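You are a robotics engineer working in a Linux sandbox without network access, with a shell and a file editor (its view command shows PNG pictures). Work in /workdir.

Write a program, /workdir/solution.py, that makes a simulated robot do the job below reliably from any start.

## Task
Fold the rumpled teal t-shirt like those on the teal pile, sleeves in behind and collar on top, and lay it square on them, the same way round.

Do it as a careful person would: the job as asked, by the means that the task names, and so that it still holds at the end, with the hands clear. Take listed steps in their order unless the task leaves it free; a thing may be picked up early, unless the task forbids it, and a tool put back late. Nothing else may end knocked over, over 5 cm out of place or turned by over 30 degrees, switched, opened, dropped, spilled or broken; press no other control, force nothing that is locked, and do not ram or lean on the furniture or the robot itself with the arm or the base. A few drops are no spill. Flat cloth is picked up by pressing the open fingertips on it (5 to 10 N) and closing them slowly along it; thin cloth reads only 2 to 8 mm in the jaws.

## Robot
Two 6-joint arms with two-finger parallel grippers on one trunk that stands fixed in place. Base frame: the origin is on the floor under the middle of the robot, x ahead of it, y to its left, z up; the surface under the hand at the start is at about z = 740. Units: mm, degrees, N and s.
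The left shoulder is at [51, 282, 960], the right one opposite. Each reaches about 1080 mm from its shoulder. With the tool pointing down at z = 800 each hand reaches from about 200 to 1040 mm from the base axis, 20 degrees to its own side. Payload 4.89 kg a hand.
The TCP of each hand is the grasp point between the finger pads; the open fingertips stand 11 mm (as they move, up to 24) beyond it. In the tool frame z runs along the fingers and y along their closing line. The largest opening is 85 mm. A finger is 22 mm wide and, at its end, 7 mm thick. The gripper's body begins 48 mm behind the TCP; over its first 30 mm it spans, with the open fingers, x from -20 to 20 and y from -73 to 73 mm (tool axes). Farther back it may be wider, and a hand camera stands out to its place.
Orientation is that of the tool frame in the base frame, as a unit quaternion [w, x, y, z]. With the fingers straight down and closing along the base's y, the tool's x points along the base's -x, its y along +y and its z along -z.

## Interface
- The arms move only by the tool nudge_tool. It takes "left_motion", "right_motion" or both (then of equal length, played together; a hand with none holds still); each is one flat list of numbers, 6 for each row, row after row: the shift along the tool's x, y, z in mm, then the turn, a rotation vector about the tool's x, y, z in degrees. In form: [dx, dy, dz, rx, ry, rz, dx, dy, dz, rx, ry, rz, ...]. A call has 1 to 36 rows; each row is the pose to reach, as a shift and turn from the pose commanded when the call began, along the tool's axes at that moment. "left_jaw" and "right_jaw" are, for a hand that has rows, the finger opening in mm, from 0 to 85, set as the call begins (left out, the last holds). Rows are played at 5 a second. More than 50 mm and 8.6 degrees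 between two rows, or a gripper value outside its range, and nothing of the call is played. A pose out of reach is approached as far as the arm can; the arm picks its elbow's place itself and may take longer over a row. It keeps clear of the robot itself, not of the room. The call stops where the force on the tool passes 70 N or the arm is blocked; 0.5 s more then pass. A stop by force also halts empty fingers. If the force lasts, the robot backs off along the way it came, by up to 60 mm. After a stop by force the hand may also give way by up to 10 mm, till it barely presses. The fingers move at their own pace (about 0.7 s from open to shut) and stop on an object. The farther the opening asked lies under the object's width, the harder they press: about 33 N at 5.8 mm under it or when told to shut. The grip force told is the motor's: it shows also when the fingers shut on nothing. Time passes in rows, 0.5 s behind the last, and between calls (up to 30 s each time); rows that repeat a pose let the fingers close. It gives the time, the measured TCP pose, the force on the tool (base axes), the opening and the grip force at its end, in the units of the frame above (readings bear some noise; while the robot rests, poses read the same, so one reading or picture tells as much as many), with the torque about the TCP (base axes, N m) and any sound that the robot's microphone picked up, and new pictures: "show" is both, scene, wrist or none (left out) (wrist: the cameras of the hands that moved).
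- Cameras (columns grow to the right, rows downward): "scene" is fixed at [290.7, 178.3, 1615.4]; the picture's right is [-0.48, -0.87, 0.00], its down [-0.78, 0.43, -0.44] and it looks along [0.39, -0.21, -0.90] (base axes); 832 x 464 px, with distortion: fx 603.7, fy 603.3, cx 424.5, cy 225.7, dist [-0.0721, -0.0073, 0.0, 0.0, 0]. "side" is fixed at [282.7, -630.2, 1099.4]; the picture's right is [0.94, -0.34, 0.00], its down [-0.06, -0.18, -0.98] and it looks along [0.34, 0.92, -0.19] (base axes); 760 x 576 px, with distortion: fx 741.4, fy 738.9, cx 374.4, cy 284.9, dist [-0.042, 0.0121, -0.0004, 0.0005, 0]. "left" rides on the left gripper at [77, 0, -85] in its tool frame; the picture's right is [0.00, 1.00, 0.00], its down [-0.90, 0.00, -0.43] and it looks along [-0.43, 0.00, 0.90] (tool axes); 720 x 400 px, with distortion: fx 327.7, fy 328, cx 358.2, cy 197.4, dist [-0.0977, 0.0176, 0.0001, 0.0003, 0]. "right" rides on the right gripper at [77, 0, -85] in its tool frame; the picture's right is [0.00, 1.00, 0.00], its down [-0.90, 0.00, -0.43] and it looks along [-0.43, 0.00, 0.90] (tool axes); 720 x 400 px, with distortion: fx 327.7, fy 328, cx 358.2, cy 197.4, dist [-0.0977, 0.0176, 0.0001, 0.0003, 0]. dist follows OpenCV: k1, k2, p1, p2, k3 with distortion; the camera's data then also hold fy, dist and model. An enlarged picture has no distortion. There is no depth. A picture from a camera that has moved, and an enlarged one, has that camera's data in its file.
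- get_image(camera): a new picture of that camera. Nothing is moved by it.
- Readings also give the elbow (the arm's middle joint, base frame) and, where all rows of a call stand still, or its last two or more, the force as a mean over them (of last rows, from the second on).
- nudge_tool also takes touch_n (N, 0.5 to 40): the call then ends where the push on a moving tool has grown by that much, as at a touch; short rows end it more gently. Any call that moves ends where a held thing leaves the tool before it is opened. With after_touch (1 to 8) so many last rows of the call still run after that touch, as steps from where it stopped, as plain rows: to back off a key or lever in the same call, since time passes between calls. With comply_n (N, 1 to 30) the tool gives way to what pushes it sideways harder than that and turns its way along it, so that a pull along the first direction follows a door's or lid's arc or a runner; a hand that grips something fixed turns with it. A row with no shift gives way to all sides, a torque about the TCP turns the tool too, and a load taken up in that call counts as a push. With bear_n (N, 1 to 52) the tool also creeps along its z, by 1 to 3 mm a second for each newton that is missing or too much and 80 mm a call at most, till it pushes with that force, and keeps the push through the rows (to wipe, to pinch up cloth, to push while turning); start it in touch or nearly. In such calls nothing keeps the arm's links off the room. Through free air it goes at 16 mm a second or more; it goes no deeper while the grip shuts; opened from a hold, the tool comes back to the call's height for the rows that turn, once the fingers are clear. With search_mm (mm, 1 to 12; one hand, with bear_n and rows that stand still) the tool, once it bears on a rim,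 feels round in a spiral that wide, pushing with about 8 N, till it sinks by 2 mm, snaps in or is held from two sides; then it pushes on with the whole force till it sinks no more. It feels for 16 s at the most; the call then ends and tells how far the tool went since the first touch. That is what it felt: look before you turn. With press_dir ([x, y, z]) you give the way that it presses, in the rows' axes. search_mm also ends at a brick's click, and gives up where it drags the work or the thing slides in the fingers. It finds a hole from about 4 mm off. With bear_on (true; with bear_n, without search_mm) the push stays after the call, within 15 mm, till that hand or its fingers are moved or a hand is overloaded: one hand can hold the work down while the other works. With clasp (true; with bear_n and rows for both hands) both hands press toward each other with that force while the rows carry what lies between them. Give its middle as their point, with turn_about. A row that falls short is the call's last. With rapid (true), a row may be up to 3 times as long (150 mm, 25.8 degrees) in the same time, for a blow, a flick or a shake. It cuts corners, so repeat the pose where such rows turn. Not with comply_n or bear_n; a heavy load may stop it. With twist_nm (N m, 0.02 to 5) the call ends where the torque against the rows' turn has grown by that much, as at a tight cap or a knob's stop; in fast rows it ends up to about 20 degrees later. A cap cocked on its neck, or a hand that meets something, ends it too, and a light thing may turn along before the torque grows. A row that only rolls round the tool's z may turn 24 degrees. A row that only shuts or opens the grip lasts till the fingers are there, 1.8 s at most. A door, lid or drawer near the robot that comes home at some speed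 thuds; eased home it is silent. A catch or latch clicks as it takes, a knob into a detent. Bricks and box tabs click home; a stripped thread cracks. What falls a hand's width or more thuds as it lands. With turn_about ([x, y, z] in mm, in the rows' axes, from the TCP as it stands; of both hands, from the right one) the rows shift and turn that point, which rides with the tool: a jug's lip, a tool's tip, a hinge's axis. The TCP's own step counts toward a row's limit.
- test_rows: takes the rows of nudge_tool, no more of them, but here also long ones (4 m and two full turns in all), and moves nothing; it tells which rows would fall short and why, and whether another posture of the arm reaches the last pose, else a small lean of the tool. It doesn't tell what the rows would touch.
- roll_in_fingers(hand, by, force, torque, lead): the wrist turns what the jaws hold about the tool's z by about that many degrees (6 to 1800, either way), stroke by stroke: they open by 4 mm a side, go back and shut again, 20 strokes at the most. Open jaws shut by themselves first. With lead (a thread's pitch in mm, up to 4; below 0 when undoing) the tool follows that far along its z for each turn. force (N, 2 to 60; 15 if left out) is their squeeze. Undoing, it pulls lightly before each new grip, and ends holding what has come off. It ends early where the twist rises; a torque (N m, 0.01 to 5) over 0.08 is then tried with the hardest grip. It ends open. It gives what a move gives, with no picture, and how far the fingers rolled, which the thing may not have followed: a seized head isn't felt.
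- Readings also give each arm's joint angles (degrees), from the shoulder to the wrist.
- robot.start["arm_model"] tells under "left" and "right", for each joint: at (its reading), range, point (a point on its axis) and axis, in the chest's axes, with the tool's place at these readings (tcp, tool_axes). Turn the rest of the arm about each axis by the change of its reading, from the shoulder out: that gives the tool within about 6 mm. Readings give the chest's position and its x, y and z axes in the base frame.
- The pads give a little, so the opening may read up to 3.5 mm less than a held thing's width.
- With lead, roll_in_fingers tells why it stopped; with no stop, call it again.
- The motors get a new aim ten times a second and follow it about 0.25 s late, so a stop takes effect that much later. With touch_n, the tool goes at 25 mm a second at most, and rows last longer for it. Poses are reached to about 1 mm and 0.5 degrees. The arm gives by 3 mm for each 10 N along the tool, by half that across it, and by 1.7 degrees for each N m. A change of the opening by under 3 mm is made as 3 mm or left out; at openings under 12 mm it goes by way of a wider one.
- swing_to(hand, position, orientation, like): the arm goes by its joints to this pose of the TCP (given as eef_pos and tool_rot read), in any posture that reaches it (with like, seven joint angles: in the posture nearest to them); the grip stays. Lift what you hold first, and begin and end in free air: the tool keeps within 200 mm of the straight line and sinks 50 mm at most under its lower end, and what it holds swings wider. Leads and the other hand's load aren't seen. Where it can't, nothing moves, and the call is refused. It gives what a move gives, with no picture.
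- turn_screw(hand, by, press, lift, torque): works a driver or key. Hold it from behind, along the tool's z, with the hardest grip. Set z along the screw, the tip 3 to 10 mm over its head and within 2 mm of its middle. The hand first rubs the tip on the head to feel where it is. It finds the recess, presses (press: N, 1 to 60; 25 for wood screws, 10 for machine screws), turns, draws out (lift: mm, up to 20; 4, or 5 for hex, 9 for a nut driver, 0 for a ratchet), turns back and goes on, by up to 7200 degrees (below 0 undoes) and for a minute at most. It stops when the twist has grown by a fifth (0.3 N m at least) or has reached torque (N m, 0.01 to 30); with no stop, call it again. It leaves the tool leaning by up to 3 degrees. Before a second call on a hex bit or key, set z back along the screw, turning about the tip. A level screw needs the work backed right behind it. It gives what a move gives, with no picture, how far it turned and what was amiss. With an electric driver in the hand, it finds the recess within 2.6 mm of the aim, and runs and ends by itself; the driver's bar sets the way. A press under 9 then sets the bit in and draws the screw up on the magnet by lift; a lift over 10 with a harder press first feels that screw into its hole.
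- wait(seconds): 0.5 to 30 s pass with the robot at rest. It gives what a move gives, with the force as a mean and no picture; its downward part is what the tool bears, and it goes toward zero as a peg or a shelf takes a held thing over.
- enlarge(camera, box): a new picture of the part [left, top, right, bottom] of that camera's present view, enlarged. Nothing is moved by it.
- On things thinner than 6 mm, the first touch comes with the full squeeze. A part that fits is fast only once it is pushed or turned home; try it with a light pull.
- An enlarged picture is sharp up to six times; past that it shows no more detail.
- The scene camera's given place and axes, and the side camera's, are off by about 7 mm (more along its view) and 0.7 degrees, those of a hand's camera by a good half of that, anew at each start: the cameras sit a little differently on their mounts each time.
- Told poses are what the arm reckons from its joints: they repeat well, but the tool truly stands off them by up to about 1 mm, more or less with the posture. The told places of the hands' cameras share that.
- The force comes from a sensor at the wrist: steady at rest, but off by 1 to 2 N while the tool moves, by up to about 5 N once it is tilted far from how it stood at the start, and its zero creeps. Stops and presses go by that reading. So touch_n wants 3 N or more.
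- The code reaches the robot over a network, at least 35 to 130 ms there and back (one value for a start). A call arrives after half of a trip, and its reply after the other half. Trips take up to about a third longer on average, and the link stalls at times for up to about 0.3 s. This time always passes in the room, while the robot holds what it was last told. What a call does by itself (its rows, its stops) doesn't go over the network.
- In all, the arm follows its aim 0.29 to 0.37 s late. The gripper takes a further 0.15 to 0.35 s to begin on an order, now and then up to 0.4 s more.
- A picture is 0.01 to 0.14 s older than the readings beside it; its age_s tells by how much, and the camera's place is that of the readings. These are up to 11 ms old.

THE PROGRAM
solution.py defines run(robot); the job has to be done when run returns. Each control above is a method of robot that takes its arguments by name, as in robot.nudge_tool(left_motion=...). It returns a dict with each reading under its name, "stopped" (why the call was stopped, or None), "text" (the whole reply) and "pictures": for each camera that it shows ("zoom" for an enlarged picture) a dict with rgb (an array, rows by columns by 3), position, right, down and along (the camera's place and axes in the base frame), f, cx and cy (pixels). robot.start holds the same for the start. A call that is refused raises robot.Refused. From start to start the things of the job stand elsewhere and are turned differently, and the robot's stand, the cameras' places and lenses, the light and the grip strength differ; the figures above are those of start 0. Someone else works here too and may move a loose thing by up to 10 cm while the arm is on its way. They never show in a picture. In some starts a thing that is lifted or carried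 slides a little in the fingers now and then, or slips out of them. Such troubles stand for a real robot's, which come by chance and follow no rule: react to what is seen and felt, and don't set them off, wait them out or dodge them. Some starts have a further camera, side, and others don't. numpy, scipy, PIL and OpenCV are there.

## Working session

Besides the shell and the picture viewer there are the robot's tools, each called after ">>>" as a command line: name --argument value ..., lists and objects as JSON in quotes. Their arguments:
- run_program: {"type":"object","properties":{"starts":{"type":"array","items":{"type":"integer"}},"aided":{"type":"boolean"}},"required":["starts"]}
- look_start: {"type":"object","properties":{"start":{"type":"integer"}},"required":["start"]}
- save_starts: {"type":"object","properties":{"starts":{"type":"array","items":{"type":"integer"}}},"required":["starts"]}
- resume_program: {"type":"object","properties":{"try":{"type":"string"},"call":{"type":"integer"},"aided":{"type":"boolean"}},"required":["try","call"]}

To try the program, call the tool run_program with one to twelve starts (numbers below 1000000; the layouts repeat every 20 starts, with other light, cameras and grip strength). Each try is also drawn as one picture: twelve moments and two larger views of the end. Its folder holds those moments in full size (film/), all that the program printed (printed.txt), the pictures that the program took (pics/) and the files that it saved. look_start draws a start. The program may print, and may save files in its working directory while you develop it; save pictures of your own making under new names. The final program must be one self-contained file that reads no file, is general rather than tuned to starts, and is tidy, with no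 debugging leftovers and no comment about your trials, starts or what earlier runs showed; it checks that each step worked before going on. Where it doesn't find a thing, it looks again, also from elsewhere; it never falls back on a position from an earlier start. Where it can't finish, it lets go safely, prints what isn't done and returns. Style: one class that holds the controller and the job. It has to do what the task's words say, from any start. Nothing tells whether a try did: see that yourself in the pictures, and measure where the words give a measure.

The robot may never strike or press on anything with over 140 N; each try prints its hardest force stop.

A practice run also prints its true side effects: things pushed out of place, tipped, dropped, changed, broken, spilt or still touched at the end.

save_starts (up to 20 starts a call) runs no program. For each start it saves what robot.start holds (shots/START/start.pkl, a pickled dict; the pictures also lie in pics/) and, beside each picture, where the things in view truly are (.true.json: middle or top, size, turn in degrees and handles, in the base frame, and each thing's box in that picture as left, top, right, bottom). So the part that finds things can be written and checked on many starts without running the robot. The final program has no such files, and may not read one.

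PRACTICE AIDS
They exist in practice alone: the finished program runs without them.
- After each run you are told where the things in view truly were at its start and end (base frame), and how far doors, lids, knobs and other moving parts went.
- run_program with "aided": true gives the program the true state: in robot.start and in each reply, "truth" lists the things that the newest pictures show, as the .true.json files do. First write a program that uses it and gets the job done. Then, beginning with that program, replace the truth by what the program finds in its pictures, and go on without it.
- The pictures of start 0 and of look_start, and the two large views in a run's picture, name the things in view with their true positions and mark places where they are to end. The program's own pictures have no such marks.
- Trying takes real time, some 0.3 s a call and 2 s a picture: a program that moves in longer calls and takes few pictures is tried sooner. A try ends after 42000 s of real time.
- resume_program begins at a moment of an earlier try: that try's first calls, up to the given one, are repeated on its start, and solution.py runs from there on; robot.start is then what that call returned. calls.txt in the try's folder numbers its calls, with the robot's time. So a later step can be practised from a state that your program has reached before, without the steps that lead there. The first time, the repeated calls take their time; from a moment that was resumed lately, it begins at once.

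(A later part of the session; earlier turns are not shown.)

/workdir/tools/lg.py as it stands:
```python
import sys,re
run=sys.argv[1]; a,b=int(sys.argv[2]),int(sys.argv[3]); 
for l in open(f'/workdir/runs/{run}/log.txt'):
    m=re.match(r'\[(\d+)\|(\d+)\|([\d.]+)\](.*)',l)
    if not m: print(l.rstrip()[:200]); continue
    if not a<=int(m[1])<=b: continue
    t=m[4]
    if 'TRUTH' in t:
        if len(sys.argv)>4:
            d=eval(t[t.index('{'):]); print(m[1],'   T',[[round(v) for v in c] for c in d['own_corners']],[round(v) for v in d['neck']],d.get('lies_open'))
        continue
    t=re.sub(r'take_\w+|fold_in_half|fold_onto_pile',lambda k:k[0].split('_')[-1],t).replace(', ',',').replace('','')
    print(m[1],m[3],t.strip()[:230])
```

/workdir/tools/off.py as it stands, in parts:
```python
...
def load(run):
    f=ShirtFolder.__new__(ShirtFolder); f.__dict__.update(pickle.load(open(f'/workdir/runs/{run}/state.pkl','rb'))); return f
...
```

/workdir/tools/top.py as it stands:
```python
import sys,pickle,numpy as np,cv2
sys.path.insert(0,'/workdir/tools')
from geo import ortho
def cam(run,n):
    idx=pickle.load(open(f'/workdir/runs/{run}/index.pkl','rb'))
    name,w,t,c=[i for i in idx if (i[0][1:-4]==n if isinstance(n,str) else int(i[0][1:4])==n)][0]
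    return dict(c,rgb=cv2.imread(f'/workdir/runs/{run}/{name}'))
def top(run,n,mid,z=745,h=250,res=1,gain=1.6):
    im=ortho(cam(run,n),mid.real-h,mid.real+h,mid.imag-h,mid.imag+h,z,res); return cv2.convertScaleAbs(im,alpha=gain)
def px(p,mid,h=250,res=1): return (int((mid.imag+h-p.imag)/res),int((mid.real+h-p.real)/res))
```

```bash
cd /workdir; python3 tools/folds.py '010_*' | cut -c1-220; cat tools/off.py
```

```text
== 010_start80
  77 top: lettering at (124,-25) 0 0.98 [_,_,148,190,217,229,247,226,224,230,239,215,165,104,38,_,_]
   top hem (-255,214) (-325,-48) sl (84,-227) (22,222) neck (226,-10) 742
  100 grips (181-188j) (190+128j) half: lettering at (-64,4) 3 0.94 fold -124
   half hem (166,175) (126,-193) sl (37,-199) (-6,129) neck (212,-7) 742
    [192,207,221,233,213,210,218,230,217,171,175]
   end (16-4j)1.0 hem (-17,-48) (-51,83) sl (100,69) (66,-42) neck (195,-2) 781
== 010_start81
  641 top: lettering at (132,-29) -2 0.98 [_,90,132,179,212,226,239,212,212,225,229,210,171,87,_,_,_]
   top hem (-226,172) (-236,-57) sl (76,-298) (76,203) neck (217,-20) 742
  658 grips (179-180j) (182+136j) half: lettering at (-52,4) -2 0.96 fold -107
   half hem (118,143) (161,-202) sl (42,-269) (-16,206) neck (201,-3) 756
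    [191,208,222,227,224,214,213,217,198,179,61]
   end (6-286j)-1.0 hem (163,66) (172,-70) sl (89,-11) (39,39) neck (200,-7) 744
   end (38-14j)-5.5 hem (95,-84) (155,-127) sl (65,-94) (38,-31) neck (171,-34) 781
== 010_start82
  154 top: lettering at (220,0) 1 0.97 [_,_,150,174,205,225,229,206,206,226,225,211,189,166,122,_,_]
   top hem (-130,232) (-154,-167) sl (140,-246) (112,246) neck (197,-9) 741
  172 grips (165-188j) (153+192j) half: lettering at (-72,0) 0 0.98 fold -90
   half hem (191,257) (192,-172) sl (41,-282) (38,234) neck (214,0) 749
    [194,212,228,240,230,232,232,236,230,224,212]
   end (2+2j)-0.5 hem (176,-45) (186,-97) sl (67,31) (84,-71) neck (214,-2) 788
== 010_start84
  74 top: lettering at (134,-9) 0 0.98 [_,_,126,158,196,210,220,204,204,212,222,200,162,96,_,_,_]
   top hem (-376,90) (-236,-190) sl (125,-254) (66,231) neck (209,-20) 742
  91 grips (175-164j) (173+132j) half: lettering at (-61,-6) -1 0.93 fold -124
   half hem (154,57) (124,-187) sl (15,-218) (-5,234) neck (191,4) 754
    [161,201,214,229,203,194,197,213,194,155,69]
   end (16+4j)0.5 hem (131,20) (134,-20) sl (36,-57) (6,-30) neck (186,3) 783
== 010_start85
  75 top: lettering at (132,-15) 0 0.98 [_,_,120,130,207,233,245,220,222,234,233,213,163,82,_,_,_]
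   top hem (-247,221) (-307,-76) sl (118,-246) (78,218) neck (223,-18) 742
  97 grips (200-148j) (190+128j) half: lettering at (-56,17) -3 0.94 fold -136
   half hem (115,115) (113,-184) sl (13,-202) (4,142) neck (211,-6) 742
    [151,201,231,237,217,210,216,232,204,130,-56]
  216 top: lettering at (134,-9) 2 0.98 [_,126,162,197,217,236,253,247,238,236,243,230,210,177,135,_,_]
   top hem (-235,219) (-267,-219) sl (109,-297) (118,254) neck (240,1) 742
== 010_start86
  172 top: lettering at (120,31) -9 fit7.2 [_,_,-121,179,217,239,258,256,249,243,236,230,224,220,173,113,_]
   top hem (-226,-248) (-281,195) sl (100,273) (114,-215) neck (276,65) 731
  189 grips (202-156j) (202+192j) half: lettering at (-66,-70) 0 0.94 fold -84
   half hem (201,271) (240,-134) sl (60,-143) (120,229) neck (143,-11) 757
    [_,226,228,226,224,222,220,218,214,212,208]
   end (28-134j)-4.0 hem (117,-62) (213,-123) sl (56,-86) (122,-16) neck (135,-12) 794
   end (36+12j)-10.0 hem (106,-89) (215,-127) sl (63,-180) (113,-67) neck (111,-21) 807
== 010_start87
  59 top: lettering at (469,-33) -8 fit4.7 [_,194,193,214,220,232,263,256,252,247,241,233,226,214,202,_,_]
   top hem (-25,197) (79,87) sl (117,-224) (199,230) neck (230,-140) 742
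  208 top: lettering at (126,-19) -2 0.98 [_,_,130,185,216,236,251,224,224,237,235,216,179,89,68,_,_]
   top hem (-243,194) (-313,-208) sl (105,-266) (51,251) neck (229,-15) 742
  225 grips (180-188j) (193+128j) half: lettering at (-64,4) 1 0.98 fold -113
   half hem (152,109) (177,-202) sl (49,-276) (-5,161) neck (224,2) 746
    [196,211,227,239,222,218,222,237,223,205,138]
   end (20-4j)0.0 hem (143,-9) (178,-54) sl (81,46) (87,-37) neck (209,3) 782
== 010_start88
  76 top: lettering at (143,5) -12 fit6.7 [_,_,146,197,217,237,254,267,276,267,253,234,217,193,131,74,_]
   top hem (-227,-256) (-270,196) sl (98,256) (134,-192) neck (268,48) 742
  99 grips (183-192j) (180+192j) half: lettering at (-108,-21) -7 0.88 fold -71
   half hem (179,283) (284,-148) sl (87,-240) (96,246) neck (162,-20) 755
    [218,247,277,268,255,246,235,224,215,204,193]
   end (16+10j)-2.5 hem (170,-47) (214,-69) sl (150,-17) (141,-42) neck (143,-10) 812
== 010_start90
  74 top: lettering at (106,-31) 1 0.97 [_,_,136,183,212,223,232,209,208,219,230,221,200,169,72,_,_]
   top hem (-307,244) (-341,-174) sl (127,-245) (76,236) neck (211,-6) 708
  91 grips (178-192j) (164+188j) half: lettering at (-60,3) 4 0.97 fold -106
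   half hem (112,197) (152,-187) sl (51,-291) (42,184) neck (218,-12) 745
    [184,202,222,234,218,218,226,220,196,193,173]
   end (12+6j)-0.5 hem (103,-21) (155,-49) sl (69,42) (79,-48) neck (202,-15) 781
== 010_start93
  75 top: lettering at (148,-16) 3 0.98 [_,_,138,182,210,228,238,226,228,237,239,228,209,149,_,_,_]
   top hem (-242,198) (-244,-203) sl (133,-252) (56,227) neck (232,-14) 742
  92 grips (180-180j) (188+164j) half: lettering at (-58,0) 1 0.98 fold -113
   half hem (105,182) (156,-216) sl (39,-294) (25,182) neck (207,-2) 742
    [180,203,221,231,208,204,218,231,225,211,150]
   end (4-115j)-2.0 hem (86,-33) (158,-22) sl (57,10) (71,-42) neck (206,19) 783
   end (8-104j)-1.5 hem (82,-46) (154,-35) sl (53,-3) (66,-55) neck (201,7) 781
== 010_start94
  76 top: lettering at (114,-14) -2 0.98 [_,53,114,181,220,233,240,227,220,219,236,217,176,107,_,_,_]
   top hem (-273,232) (-281,-174) sl (57,-281) (50,227) neck (222,-9) 724
  93 grips (192-176j) (192+132j) half: lettering at (-60,-2) 2 0.95 fold -114
   half hem (175,140) (137,-207) sl (30,-276) (12,214) neck (209,-2) 752
    [175,203,220,233,213,208,214,233,212,188,93]
   end (2-101j)-4.0 hem (111,44) (115,-12) sl (59,10) (16,32) neck (190,14) 793
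   end (-0+20j)2.0 hem (111,38) (108,-37) sl (49,-22) (30,26) neck (183,0) 794
== 010_start97
  78 top: lettering at (90,-34) 3 0.98 [_,100,150,198,210,210,212,210,208,221,225,225,205,175,127,_,_]
   top hem (-303,228) (-267,-189) sl (91,-290) (76,196) neck (215,-11) 709
  102 grips (183-192j) (182+168j) half: lettering at (-54,-18) 4 0.97 fold -128
   half hem (156,210) (113,-211) sl (20,-189) (44,213) neck (211,5) 742
    [175,191,208,227,210,207,213,228,223,212,170]
   end (2-10j)3.5 hem (-162,10) (16,90) sl (77,42) (59,-59) neck (192,-10) 781
import sys,pickle,numpy as np,cv2
sys.path.insert(0,'/workdir/dev'); sys.path.insert(0,'/workdir/tools')
from core import *
from top import cam
def load(run):
    f=ShirtFolder.__new__(ShirtFolder); f.__dict__.update(pickle.load(open(f'/workdir/runs/{run}/state.pkl','rb'))); return f
def pic(run,n):
    c=cam(run,n); c['rgb']=c['rgb'][...,::-1].copy(); return c
def index(run): return pickle.load(open(f'/workdir/runs/{run}/index.pkl','rb'))
def centre(c):
    p=np.array(c['position']); r=np.array(c['along'])+np.array(c['down'])*(117-c['cy'])/c['f']; q=p+r*(744-p[2])/r[2]; return complex(*q[:2])
def tile(f,c,mid,marks,label,hl=240,hw=400,z=4):
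    v=np.uint8(np.clip(f.top_view([c],grid(mid,1,hl,hw),z)*1.3,0,255))[::-1,::-1,::-1].copy()
    for p,col in marks: cv2.circle(v,(int((mid.imag+hw-p.imag)/2),int((mid.real+hl-p.real)/2)),4,col,-1)
    cv2.putText(v,label,(3,12),0,.45,(0,0,255),1); return v
def save(T,n,name='/workdir/view/a.png'):
    T=T+[0*T[0]]*(-len(T)%n); cv2.imwrite(name,np.vstack([np.hstack(T[i:i+n]) for i in range(0,len(T),n)]))
```

```bash
cd /workdir; cat > /tmp/q.py <<'E'
import pickle,sys
for r in ('010_start81','010_start94','010_start93','010_start86'):
    s,c=pickle.load(open(f'runs/{r}/calls.pkl','rb'))
    print(r); seen=set()
    for i,(n,k,o) in enumerate([('s',0,s)]+c):
        T=[(tuple(t.get('centre')),) for t in o.get('truth') or [] if 'folded' in t['name']]
        N=[t for t in T if t not in seen]
        if N: print(i,N); seen|=set(N)
    print([t for t in s['truth'] if 'teal' in t['name']])
E
python3 /tmp/q.py | cut -c1-1100
```

```text
010_start81
0 [((600.0, 736.0, 769.0),), ((606.0, 728.0, 749.0),)]
547 [((602.0, 809.0, 769.0),), ((608.0, 799.0, 749.0),)]
[{'name': 'teal t-shirt', 'centre': [564.0, 389.0, 779.0], 'corners': [[708.0, 388.0, 743.0], [476.0, 523.0, 750.0], [430.0, 341.0, 745.0], [609.0, 270.0, 786.0]], 'top_z': 852.0, 'own_corners': [[443.0, 443.0, 742.0], [519.0, 412.0, 742.0], [546.0, 322.0, 741.0], [494.0, 517.0, 741.0]], 'lies_open': 0.14, 'neck': [684.0, 370.0, 742.0]}, {'name': 'folded teal t-shirt', 'centre': [600.0, 736.0, 769.0], 'size': [286.0, 372.0, 20.0], 'yaw': -89.0, 'tilt': 0, 'foot_top_z': [760.0, 779.0]}, {'name': 'folded teal t-shirt', 'centre': [606.0, 728.0, 749.0], 'size': [286.0, 372.0, 20.0], 'yaw': -91.0, 'tilt': 0, 'foot_top_z': [736.0, 762.0]}]
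010_start94
0 [((800.0, 436.0, 769.0),), ((806.0, 428.0, 749.0),)]
87 [((800.0, 435.0, 769.0),)]
89 [((797.0, 509.0, 769.0),), ((802.0, 499.0, 749.0),)]
[{'name': 'teal t-shirt', 'centre': [712.0, 30.0, 779.0], 'corners': [[854.0, 10.0, 743.0], [630.0, 172.0, 753.0], [572.0, 0.0, 745.0], [740.0, -94.0, 787.0]], 'top_z': 852.0, 'own_corners': [[599.0, 99.0, 742.0], [670.0, 58.0, 742.0], [684.0, -34.0, 741.0], [659.0, 165.0, 741.0]], 'lies_open': 0.14, 'neck': [828.0, -5.0, 742.0]}, {'name': 'folded teal t-shirt', 'centre': [800.0, 436.0, 769.0], 'size': [286.0, 372.0, 20.0], 'yaw': -89.0, 'tilt': 0, 'foot_top_z': [760.0, 779.0]}, {'name': 'folded teal t-shirt', 'centre': [806.0, 428.0, 749.0], 'size': [286.0, 372.0, 20.0], 'yaw': -91.0, 'tilt': 0, 'foot_top_z': [736.0, 762.0]}]
010_start93
0 [((750.0, 486.0, 769.0),), ((756.0, 478.0, 749.0),)]
[{'name': 'teal t-shirt', 'centre': [659.0, 101.0, 779.0], 'corners': [[803.0, 104.0, 743.0], [556.0, 228.0, 752.0], [527.0, 49.0, 745.0], [708.0, -17.0, 786.0]], 'top_z': 852.0, 'own_corners': [[537.0, 151.0, 742.0], [614.0, 123.0, 742.0], [643.0, 34.0, 741.0], [586.0, 227.0, 741.0]], 'lies_open': 0.14, 'neck': [780.0, 85.0, 742.0]}, {'name': 'folded teal t-shirt', 'centre': [750.0, 486.0, 769.0], 'size': [286.0, 372.0, 20.0], 'yaw': -89.0, 'tilt': 0, 'foot_top_z': [760.0, 779.0]}, {'name': 'folded teal t-shirt', 'centre': [756.0, 478.0, 749.0], 'size': [286.0, 372.0, 20.0], 'yaw': -91.0, 'tilt': 0, 'foot_top_z': [736.0, 762.0]}]
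010_start86
0 [((700.0, 536.0, 769.0),), ((706.0, 528.0, 749.0),)]
160 [((700.0, 535.0, 769.0),)]
161 [((699.0, 554.0, 769.0),), ((705.0, 546.0, 749.0),)]
[{'name': 'teal t-shirt', 'centre': [604.0, 124.0, 779.0], 'corners': [[747.0, 138.0, 743.0], [502.0, 248.0, 750.0], [476.0, 62.0, 745.0], [662.0, 10.0, 786.0]], 'top_z': 852.0, 'own_corners': [[478.0, 164.0, 742.0], [557.0, 142.0, 742.0], [593.0, 56.0, 741.0], [521.0, 243.0, 741.0]], 'lies_open': 0.14, 'neck': [725.0, 118.0, 742.0]}, {'name': 'folded teal t-shirt', 'centre': [700.0, 536.0, 769.0], 'size': [286.0, 372.0, 20.0], 'yaw': -89.0, 'tilt': 0, 'foot_top_z': [760.0, 779.0]}, {'name': 'folded teal t-shirt', 'centre': [706.0, 528.0, 749.0], 'size': [286.0, 372.0, 20.0], 'yaw': -91.0, 'tilt': 0, 'foot_top_z': [736.0, 762.0]}]
```

```bash
cd /workdir; python3 tools/lg.py 010_start81 14 45 | cut -c1-250; grep -n "TAUT\|plan" runs/010_start81/log.txt | cut -c1-100 | tail -22
```

```text
14 27.6 survey/adjust_eye/look L[596,669,1275] F[0,0,0] w0.0 R[390,-360,1160] F[0,0,0] w85.2
15 27.6 match (512+734j) 0.8 0.99
15 27.6 survey 740.0 38.2 {'middle': np.complex128(595.52+734.77j),'heading': np.complex128(1+0j),'length': np.float64(356.0),'width': np.float64(284.0),'lettering': np.complex128(511.53+733.78j)} (-0-0j)
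16 30.1 heap/look L[502,398,1275] F[0,0,0] w0.0 R[390,-359,1160] F[0,-1,0] w85.2
17 30.1 corner (440+444j) 9
18 31.8 heap L[389,662,1160] F[0,0,0] w0.0 R[390,-359,1160] F[0,-1,0] w85.2
19 35.1 heap/corners L[389,661,1159] F[0,0,0] w0.0 R[415,384,1014] F[0,0,0] w40.1
19 35.1 corner (438+448j) 10
20 37.6 heap/corners/pinch L[389,661,1160] F[0,0,0] w0.0 R[443,439,863] F[0,1,0] w40.1  | right hand out of reach,approached as far as the arm can: row 4 (row 4: the arm would meet the other arm; short by 32.0 mm and 10.0 degrees)
21 38.5 heap/corners/pinch L[389,661,1160] F[0,0,0] w0.0 R[443,439,862] F[0,1,0] w40.1  | right hand out of reach,approached as far as the arm can: row 1 (row 1: the arm would meet the other arm; short by 15.0 mm and 2.0 degrees)
21 38.5 TROUBLE the right hand fell short
24 40.5 release L[389,661,1184] F[0,0,0] w44.9 R[443,439,862] F[0,2,0] w45.1  | right hand out of reach,approached as far as the arm can: row 2 (row 2: the arm would meet the other arm; short by 25.0 mm and 0.0 degrees)
25 43.5 heap/look L[622,278,1274] F[0,0,0] w44.9 R[388,-360,1159] F[0,-1,0] w45.1
27 45.2 heap/look L[522,392,1275] F[0,0,0] w44.9 R[390,-360,1160] F[0,0,0] w45.1
28 45.2 corner (440+443j) 9
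29 47.7 heap L[389,661,1159] F[0,0,1] w44.9 R[390,-360,1160] F[0,-1,0] w45.1
30 51.0 heap/corners L[389,661,1159] F[0,0,0] w44.9 R[410,383,1015] F[0,0,0] w40.1
30 51.0 corner (438+447j) 11
31 52.6 heap/corners/pinch L[389,661,1159] F[0,0,0] w44.9 R[444,443,855] F[1,1,0] w40.1  | right hand out of reach,approached as far as the arm can: row 4 (row 4: the arm would meet the other arm; short by 21.0 mm and 6.0 degrees)
32 54.4 heap/corners/pinch L[389,661,1159] F[0,0,0] w44.9 R[443,443,854] F[1,1,0] w40.1  | right hand out of reach,approached as far as the arm can: row 1 (row 1: the arm would meet the other arm; short by 15.0 mm and 1.0 degrees)
32 54.4 TROUBLE the right hand fell short
35 57.1 release L[388,661,1180] F[0,0,0] w44.9 R[442,442,857] F[1,1,-1] w45.1  | left hand out of reach,approached as far as the arm can: row 2 (row 2: the arm would meet the other arm; short by 3.0 mm and 0.0 degrees) | right hand out of
36 60.0 heap/look L[620,277,1273] F[0,0,0] w44.9 R[390,-361,1157] F[0,0,0] w45.1
38 61.7 heap/look L[523,392,1276] F[0,0,0] w44.9 R[390,-360,1160] F[0,0,0] w45.1
39 61.7 corner (440+445j) 9
40 63.6 heap L[389,663,1161] F[0,0,0] w44.9 R[390,-360,1160] F[0,0,0] w45.1
41 66.8 heap/corners L[390,662,1161] F[0,0,0] w44.9 R[413,384,1013] F[0,0,0] w40.1
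41 66.8 corner (440+445j) 13
42 68.5 heap/corners/pinch L[390,662,1161] F[0,0,0] w44.9 R[450,446,835] F[1,1,0] w40.1
43 70.6 heap/corners/pinch L[390,662,1161] F[0,0,0] w44.9 R[449,447,811] F[0,1,0] w40.1  | right hand out of reach,approached as far as the arm can: row 2 (row 2: the arm would meet the other arm; short by 29.0 mm and 0.0 degrees)
43 70.6 TROUBLE the right hand fell short
494:[535|2498|675.9]    plan (932+36j) -25
510:[544|3603|695.0]    plan (500+260j) 0
519:[548|4043|702.9]    TAUT 743 ['right', 'left']
535:[559|5078|721.2]    plan (500+260j) 0
548:[565|5455|730.1]    TAUT 577 ['left', 'right']
569:[577|6089|747.2]    plan (500+260j) 0
578:[581|6424|754.3]    TAUT 566 ['left', 'right']
598:[594|7271|773.0]    plan (500+260j) 0
611:[600|7605|783.9]    TAUT 767 ['right', 'left']
628:[611|8153|802.0]    plan (500+260j) 0
641:[617|8400|811.0]    TAUT 687 ['left', 'right']
662:[630|8921|832.7]    plan (500+260j) 0
669:[633|9060|838.4]    TAUT 460 ['left', 'right']
686:[644|9308|852.8]    plan (628+196j) 105
695:[648|9490|859.2]    TAUT 341 ['left', 'right']
```

```bash
cd /workdir; python3 tools/lg.py 010_start85 95 112 | cut -c1-250; python3 tools/lg.py 010_start82 170 192 | cut -c1-250
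```

```text
95 147.3 match (560+385j) 1.2 1.0
96 149.9 pile/measure_shirt/look L[650,34,1278] F[0,0,0] w44.9 R[390,-489,1160] F[1,0,-1] w45.2
97 149.9 match (713-122j) 143.3 0.94
97 149.9 half fold -136 collar 260 length 396 360
97 149.9 half top edge [151,201,231,237,217,210,216,232,204,130,-56]
98 154.8 pile/pinch L[644,105,823] F[0,0,0] w80.0 R[884,-74,826] F[0,0,0] w80.3
99 157.0 pile/pinch L[643,105,754] F[-2,0,7] w80.7 R[883,-74,757] F[-1,0,8] w80.0
100 162.8 pile/pinch/shift L[646,106,765] F[4,4,28] w6.6 R[884,-74,768] F[-2,-2,23] w6.6
101 167.3 pile L[783,257,1276] F[0,1,-1] w3.9 R[482,252,1281] F[0,1,-1] w5.9
104 169.9 pile L[776,355,1210] F[-1,0,-1] w3.9 R[477,331,1222] F[0,0,-2] w5.9  | right hand out of reach,approached as far as the arm can: row 3 (row 3: the arm would meet the other arm; short by 22.0 mm and 0.0 degrees)
104 169.9 TROUBLE the left hand fell short
106 169.9 LET GO
107 174.4 let_go L[644,57,872] F[2,-11,-2] w4.3 R[642,-237,872] F[-2,11,1] w6.2
110 176.9 let_go/release L[643,62,940] F[0,0,0] w45.6 R[643,-239,941] F[0,0,-1] w45.2
111 178.9 heap/look L[616,8,1288] F[0,0,-1] w45.6 R[389,-487,1160] F[0,1,-1] w45.2
112 178.9 corner (849-194j) 169
170 272.5 match (362+384j) 1.0 1.0
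171 275.0 pile/measure_shirt/look L[459,-110,1275] F[0,0,0] w45.2 R[390,-490,1160] F[0,0,0] w44.8
172 275.0 match (574-150j) 126.0 0.98
172 275.0 half fold -90 collar 260 length 350 358
172 275.0 half top edge [194,212,228,240,230,232,232,236,230,224,212]
173 277.6 pile/pinch L[573,88,824] F[0,0,0] w80.0 R[723,-119,823] F[0,0,0] w80.8
174 279.3 pile/pinch L[574,87,757] F[-1,1,13] w82.0 R[724,-118,757] F[-1,0,9] w81.6
175 285.8 pile/pinch/shift L[576,86,769] F[-2,1,38] w8.4 R[727,-117,768] F[1,1,29] w7.6
176 290.3 pile L[562,254,1276] F[0,0,-1] w7.6 R[306,252,1281] F[0,-1,0] w6.8
179 294.8 pile L[556,264,819] F[1,0,0] w7.2 R[301,258,819] F[0,0,1] w6.8
182 297.2 pile/release L[557,223,876] F[1,-1,0] w35.2 R[302,218,876] F[0,0,1] w34.8
183 299.9 look L[381,384,1275] F[0,0,0] w35.2 R[387,-490,1161] F[0,0,0] w34.8
184 299.9 match (364+386j) 0.5 0.96
184 299.9 OFFSET (2+2j) -0.5
185 301.9 look L[547,386,1036] F[0,0,0] w35.2 R[390,-491,1160] F[0,0,0] w34.8
187 303.9 look L[326,382,1034] F[1,0,0] w35.2 R[390,-491,1160] F[0,0,0] w34.8
```

```bash
cd /workdir; for r in runs/010_*; do echo $r; grep "fold_onto_pile" $r/log.txt | grep -v "look" | grep -v "w80\|w8[0-9]\.\|release" | sed -e 's/.*fold_onto_pile//' -e 's/, /,/g' | cut -c1-110 | head -3; grep -B1 OFFSET $r/log.txt | grep match | cut -c18-; done
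```

```text
runs/010_start80
/pinch/shift L[639,103,766] F[1,-2,27] w4.5 R[884,-48,770] F[0,1,29] w7.7 
 L[775,250,1279] F[0,0,-1] w4.0 R[487,260,1275] F[0,0,-1] w6.4 
 L[770,450,1148] F[0,0,0] w4.0 R[482,450,1149] F[0,-1,-1] w6.4 
   match (577+379j) 1.3 0.91
runs/010_start81
/pinch/shift L[731,363,767] F[-1,0,29] w6.0 R[793,100,768] F[-1,0,25] w7.7 
 L[715,316,1279] F[0,0,-2] w5.5 R[446,314,1281] F[-2,-1,-1] w6.7 
 L[713,322,782] F[-1,0,0] w5.5 R[441,322,782] F[-2,0,0] w6.7 
    match (519+448j) -0.7 0.91
    match (550+720j) -5.2 0.65
runs/010_start82
/pinch/shift L[576,86,769] F[-2,1,38] w8.4 R[727,-117,768] F[1,1,29] w7.6 
 L[562,254,1276] F[0,0,-1] w7.6 R[306,252,1281] F[0,-1,0] w6.8 
 L[556,264,819] F[1,0,0] w7.2 R[301,258,819] F[0,0,1] w6.8 
    match (364+386j) 0.5 0.96
runs/010_start84
/pinch/shift L[660,113,767] F[-4,-2,32] w6.3 R[823,-122,768] F[1,1,26] w8.0 
 L[672,253,1280] F[-1,0,0] w5.2 R[390,254,1283] F[-2,-2,-2] w6.7 
 L[672,260,820] F[0,3,-2] w5.2 R[384,258,821] F[-1,0,-1] w6.7 
   match (478+387j) 0.8 0.94
runs/010_start85
/pinch/shift L[646,106,765] F[4,4,28] w6.6 R[884,-74,768] F[-2,-2,23] w6.6 
 L[783,257,1276] F[0,1,-1] w3.9 R[482,252,1281] F[0,1,-1] w5.9 
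 L[776,355,1210] F[-1,0,-1] w3.9 R[477,331,1222] F[0,0,-2] w5.9  | right hand out of reach,approached as far a
runs/010_start86
/pinch/shift L[945,57,770] F[-1,1,24] w8.8 R[880,-182,766] F[-2,4,26] w5.6 
 L[803,261,1280] F[-4,-1,0] w7.2 R[554,264,1278] F[4,0,-2] w4.0 
 L[804,269,781] F[-2,0,1] w7.2 R[554,270,780] F[2,1,0] w4.0 
    match (639+399j) -3.7 0.82
    match (647+545j) -9.7 0.73
runs/010_start87
/pinch/shift L[645,105,767] F[0,-1,31] w4.8 R[877,-44,768] F[1,-1,26] w8.0 
 L[771,255,1278] F[-1,0,-1] w4.8 R[497,249,1283] F[2,-1,1] w7.1 
 L[769,266,820] F[2,1,-2] w4.8 R[492,257,820] F[0,0,2] w6.9 
   match (581+380j) 1.3 0.97
runs/010_start88
/pinch/shift L[900,-9,770] F[-4,-2,21] w8.5 R[819,-226,766] F[3,0,24] w4.4 
 L[745,254,1281] F[-2,0,-1] w8.1 R[516,254,1282] F[3,0,-2] w4.0 
 L[740,454,1151] F[-1,0,0] w7.5 R[506,449,1149] F[4,0,-1] w4.0 
   match (576+392j) -1.3 0.95
runs/010_start90
/pinch/shift L[663,119,767] F[1,0,28] w7.5 R[894,-15,769] F[-2,2,21] w10.5 
 L[918,242,1277] F[-2,0,-1] w6.5 R[652,238,1283] F[2,-2,-4] w8.8 
 L[916,269,821] F[0,2,0] w6.1 R[646,262,820] F[0,0,0] w8.5 
   match (721+390j) 1.0 0.93
runs/010_start93
/pinch/shift L[803,235,768] F[1,-3,27] w6.0 R[882,-28,768] F[3,2,22] w6.8 
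 L[874,249,1279] F[-5,0,-1] w4.0 R[596,248,1282] F[5,0,-2] w6.4 
 L[872,263,782] F[-1,-1,1] w4.0 R[592,258,780] F[2,2,0] w6.4 
   match (667+369j) -0.8 0.9
   match (671+381j) -0.3 0.92
runs/010_start94
/pinch/shift L[818,235,767] F[3,-3,27] w6.5 R[903,-28,771] F[0,0,26] w7.5 
 L[918,218,1278] F[-6,0,-1] w4.7 R[645,216,1278] F[7,-1,-2] w7.3 
 L[922,225,780] F[-4,1,0] w4.7 R[639,222,783] F[5,0,2] w6.8 
   match (715+331j) -3.0 0.91
   match (711+452j) 3.0 0.9
runs/010_start97
/pinch/shift L[804,231,766] F[-3,-3,25] w4.5 R[904,-41,768] F[-4,3,21] w7.6 
 L[875,273,1281] F[-3,0,0] w3.9 R[584,271,1282] F[2,-2,-1] w7.3 
 L[872,472,1149] F[0,1,0] w3.9 R[579,468,1147] F[0,-2,-1] w7.3 
   match (664+423j) 4.5 0.97
```

```bash
cd /workdir; python3 tools/halves.py half '010_*'
```

```text
(no output)
```

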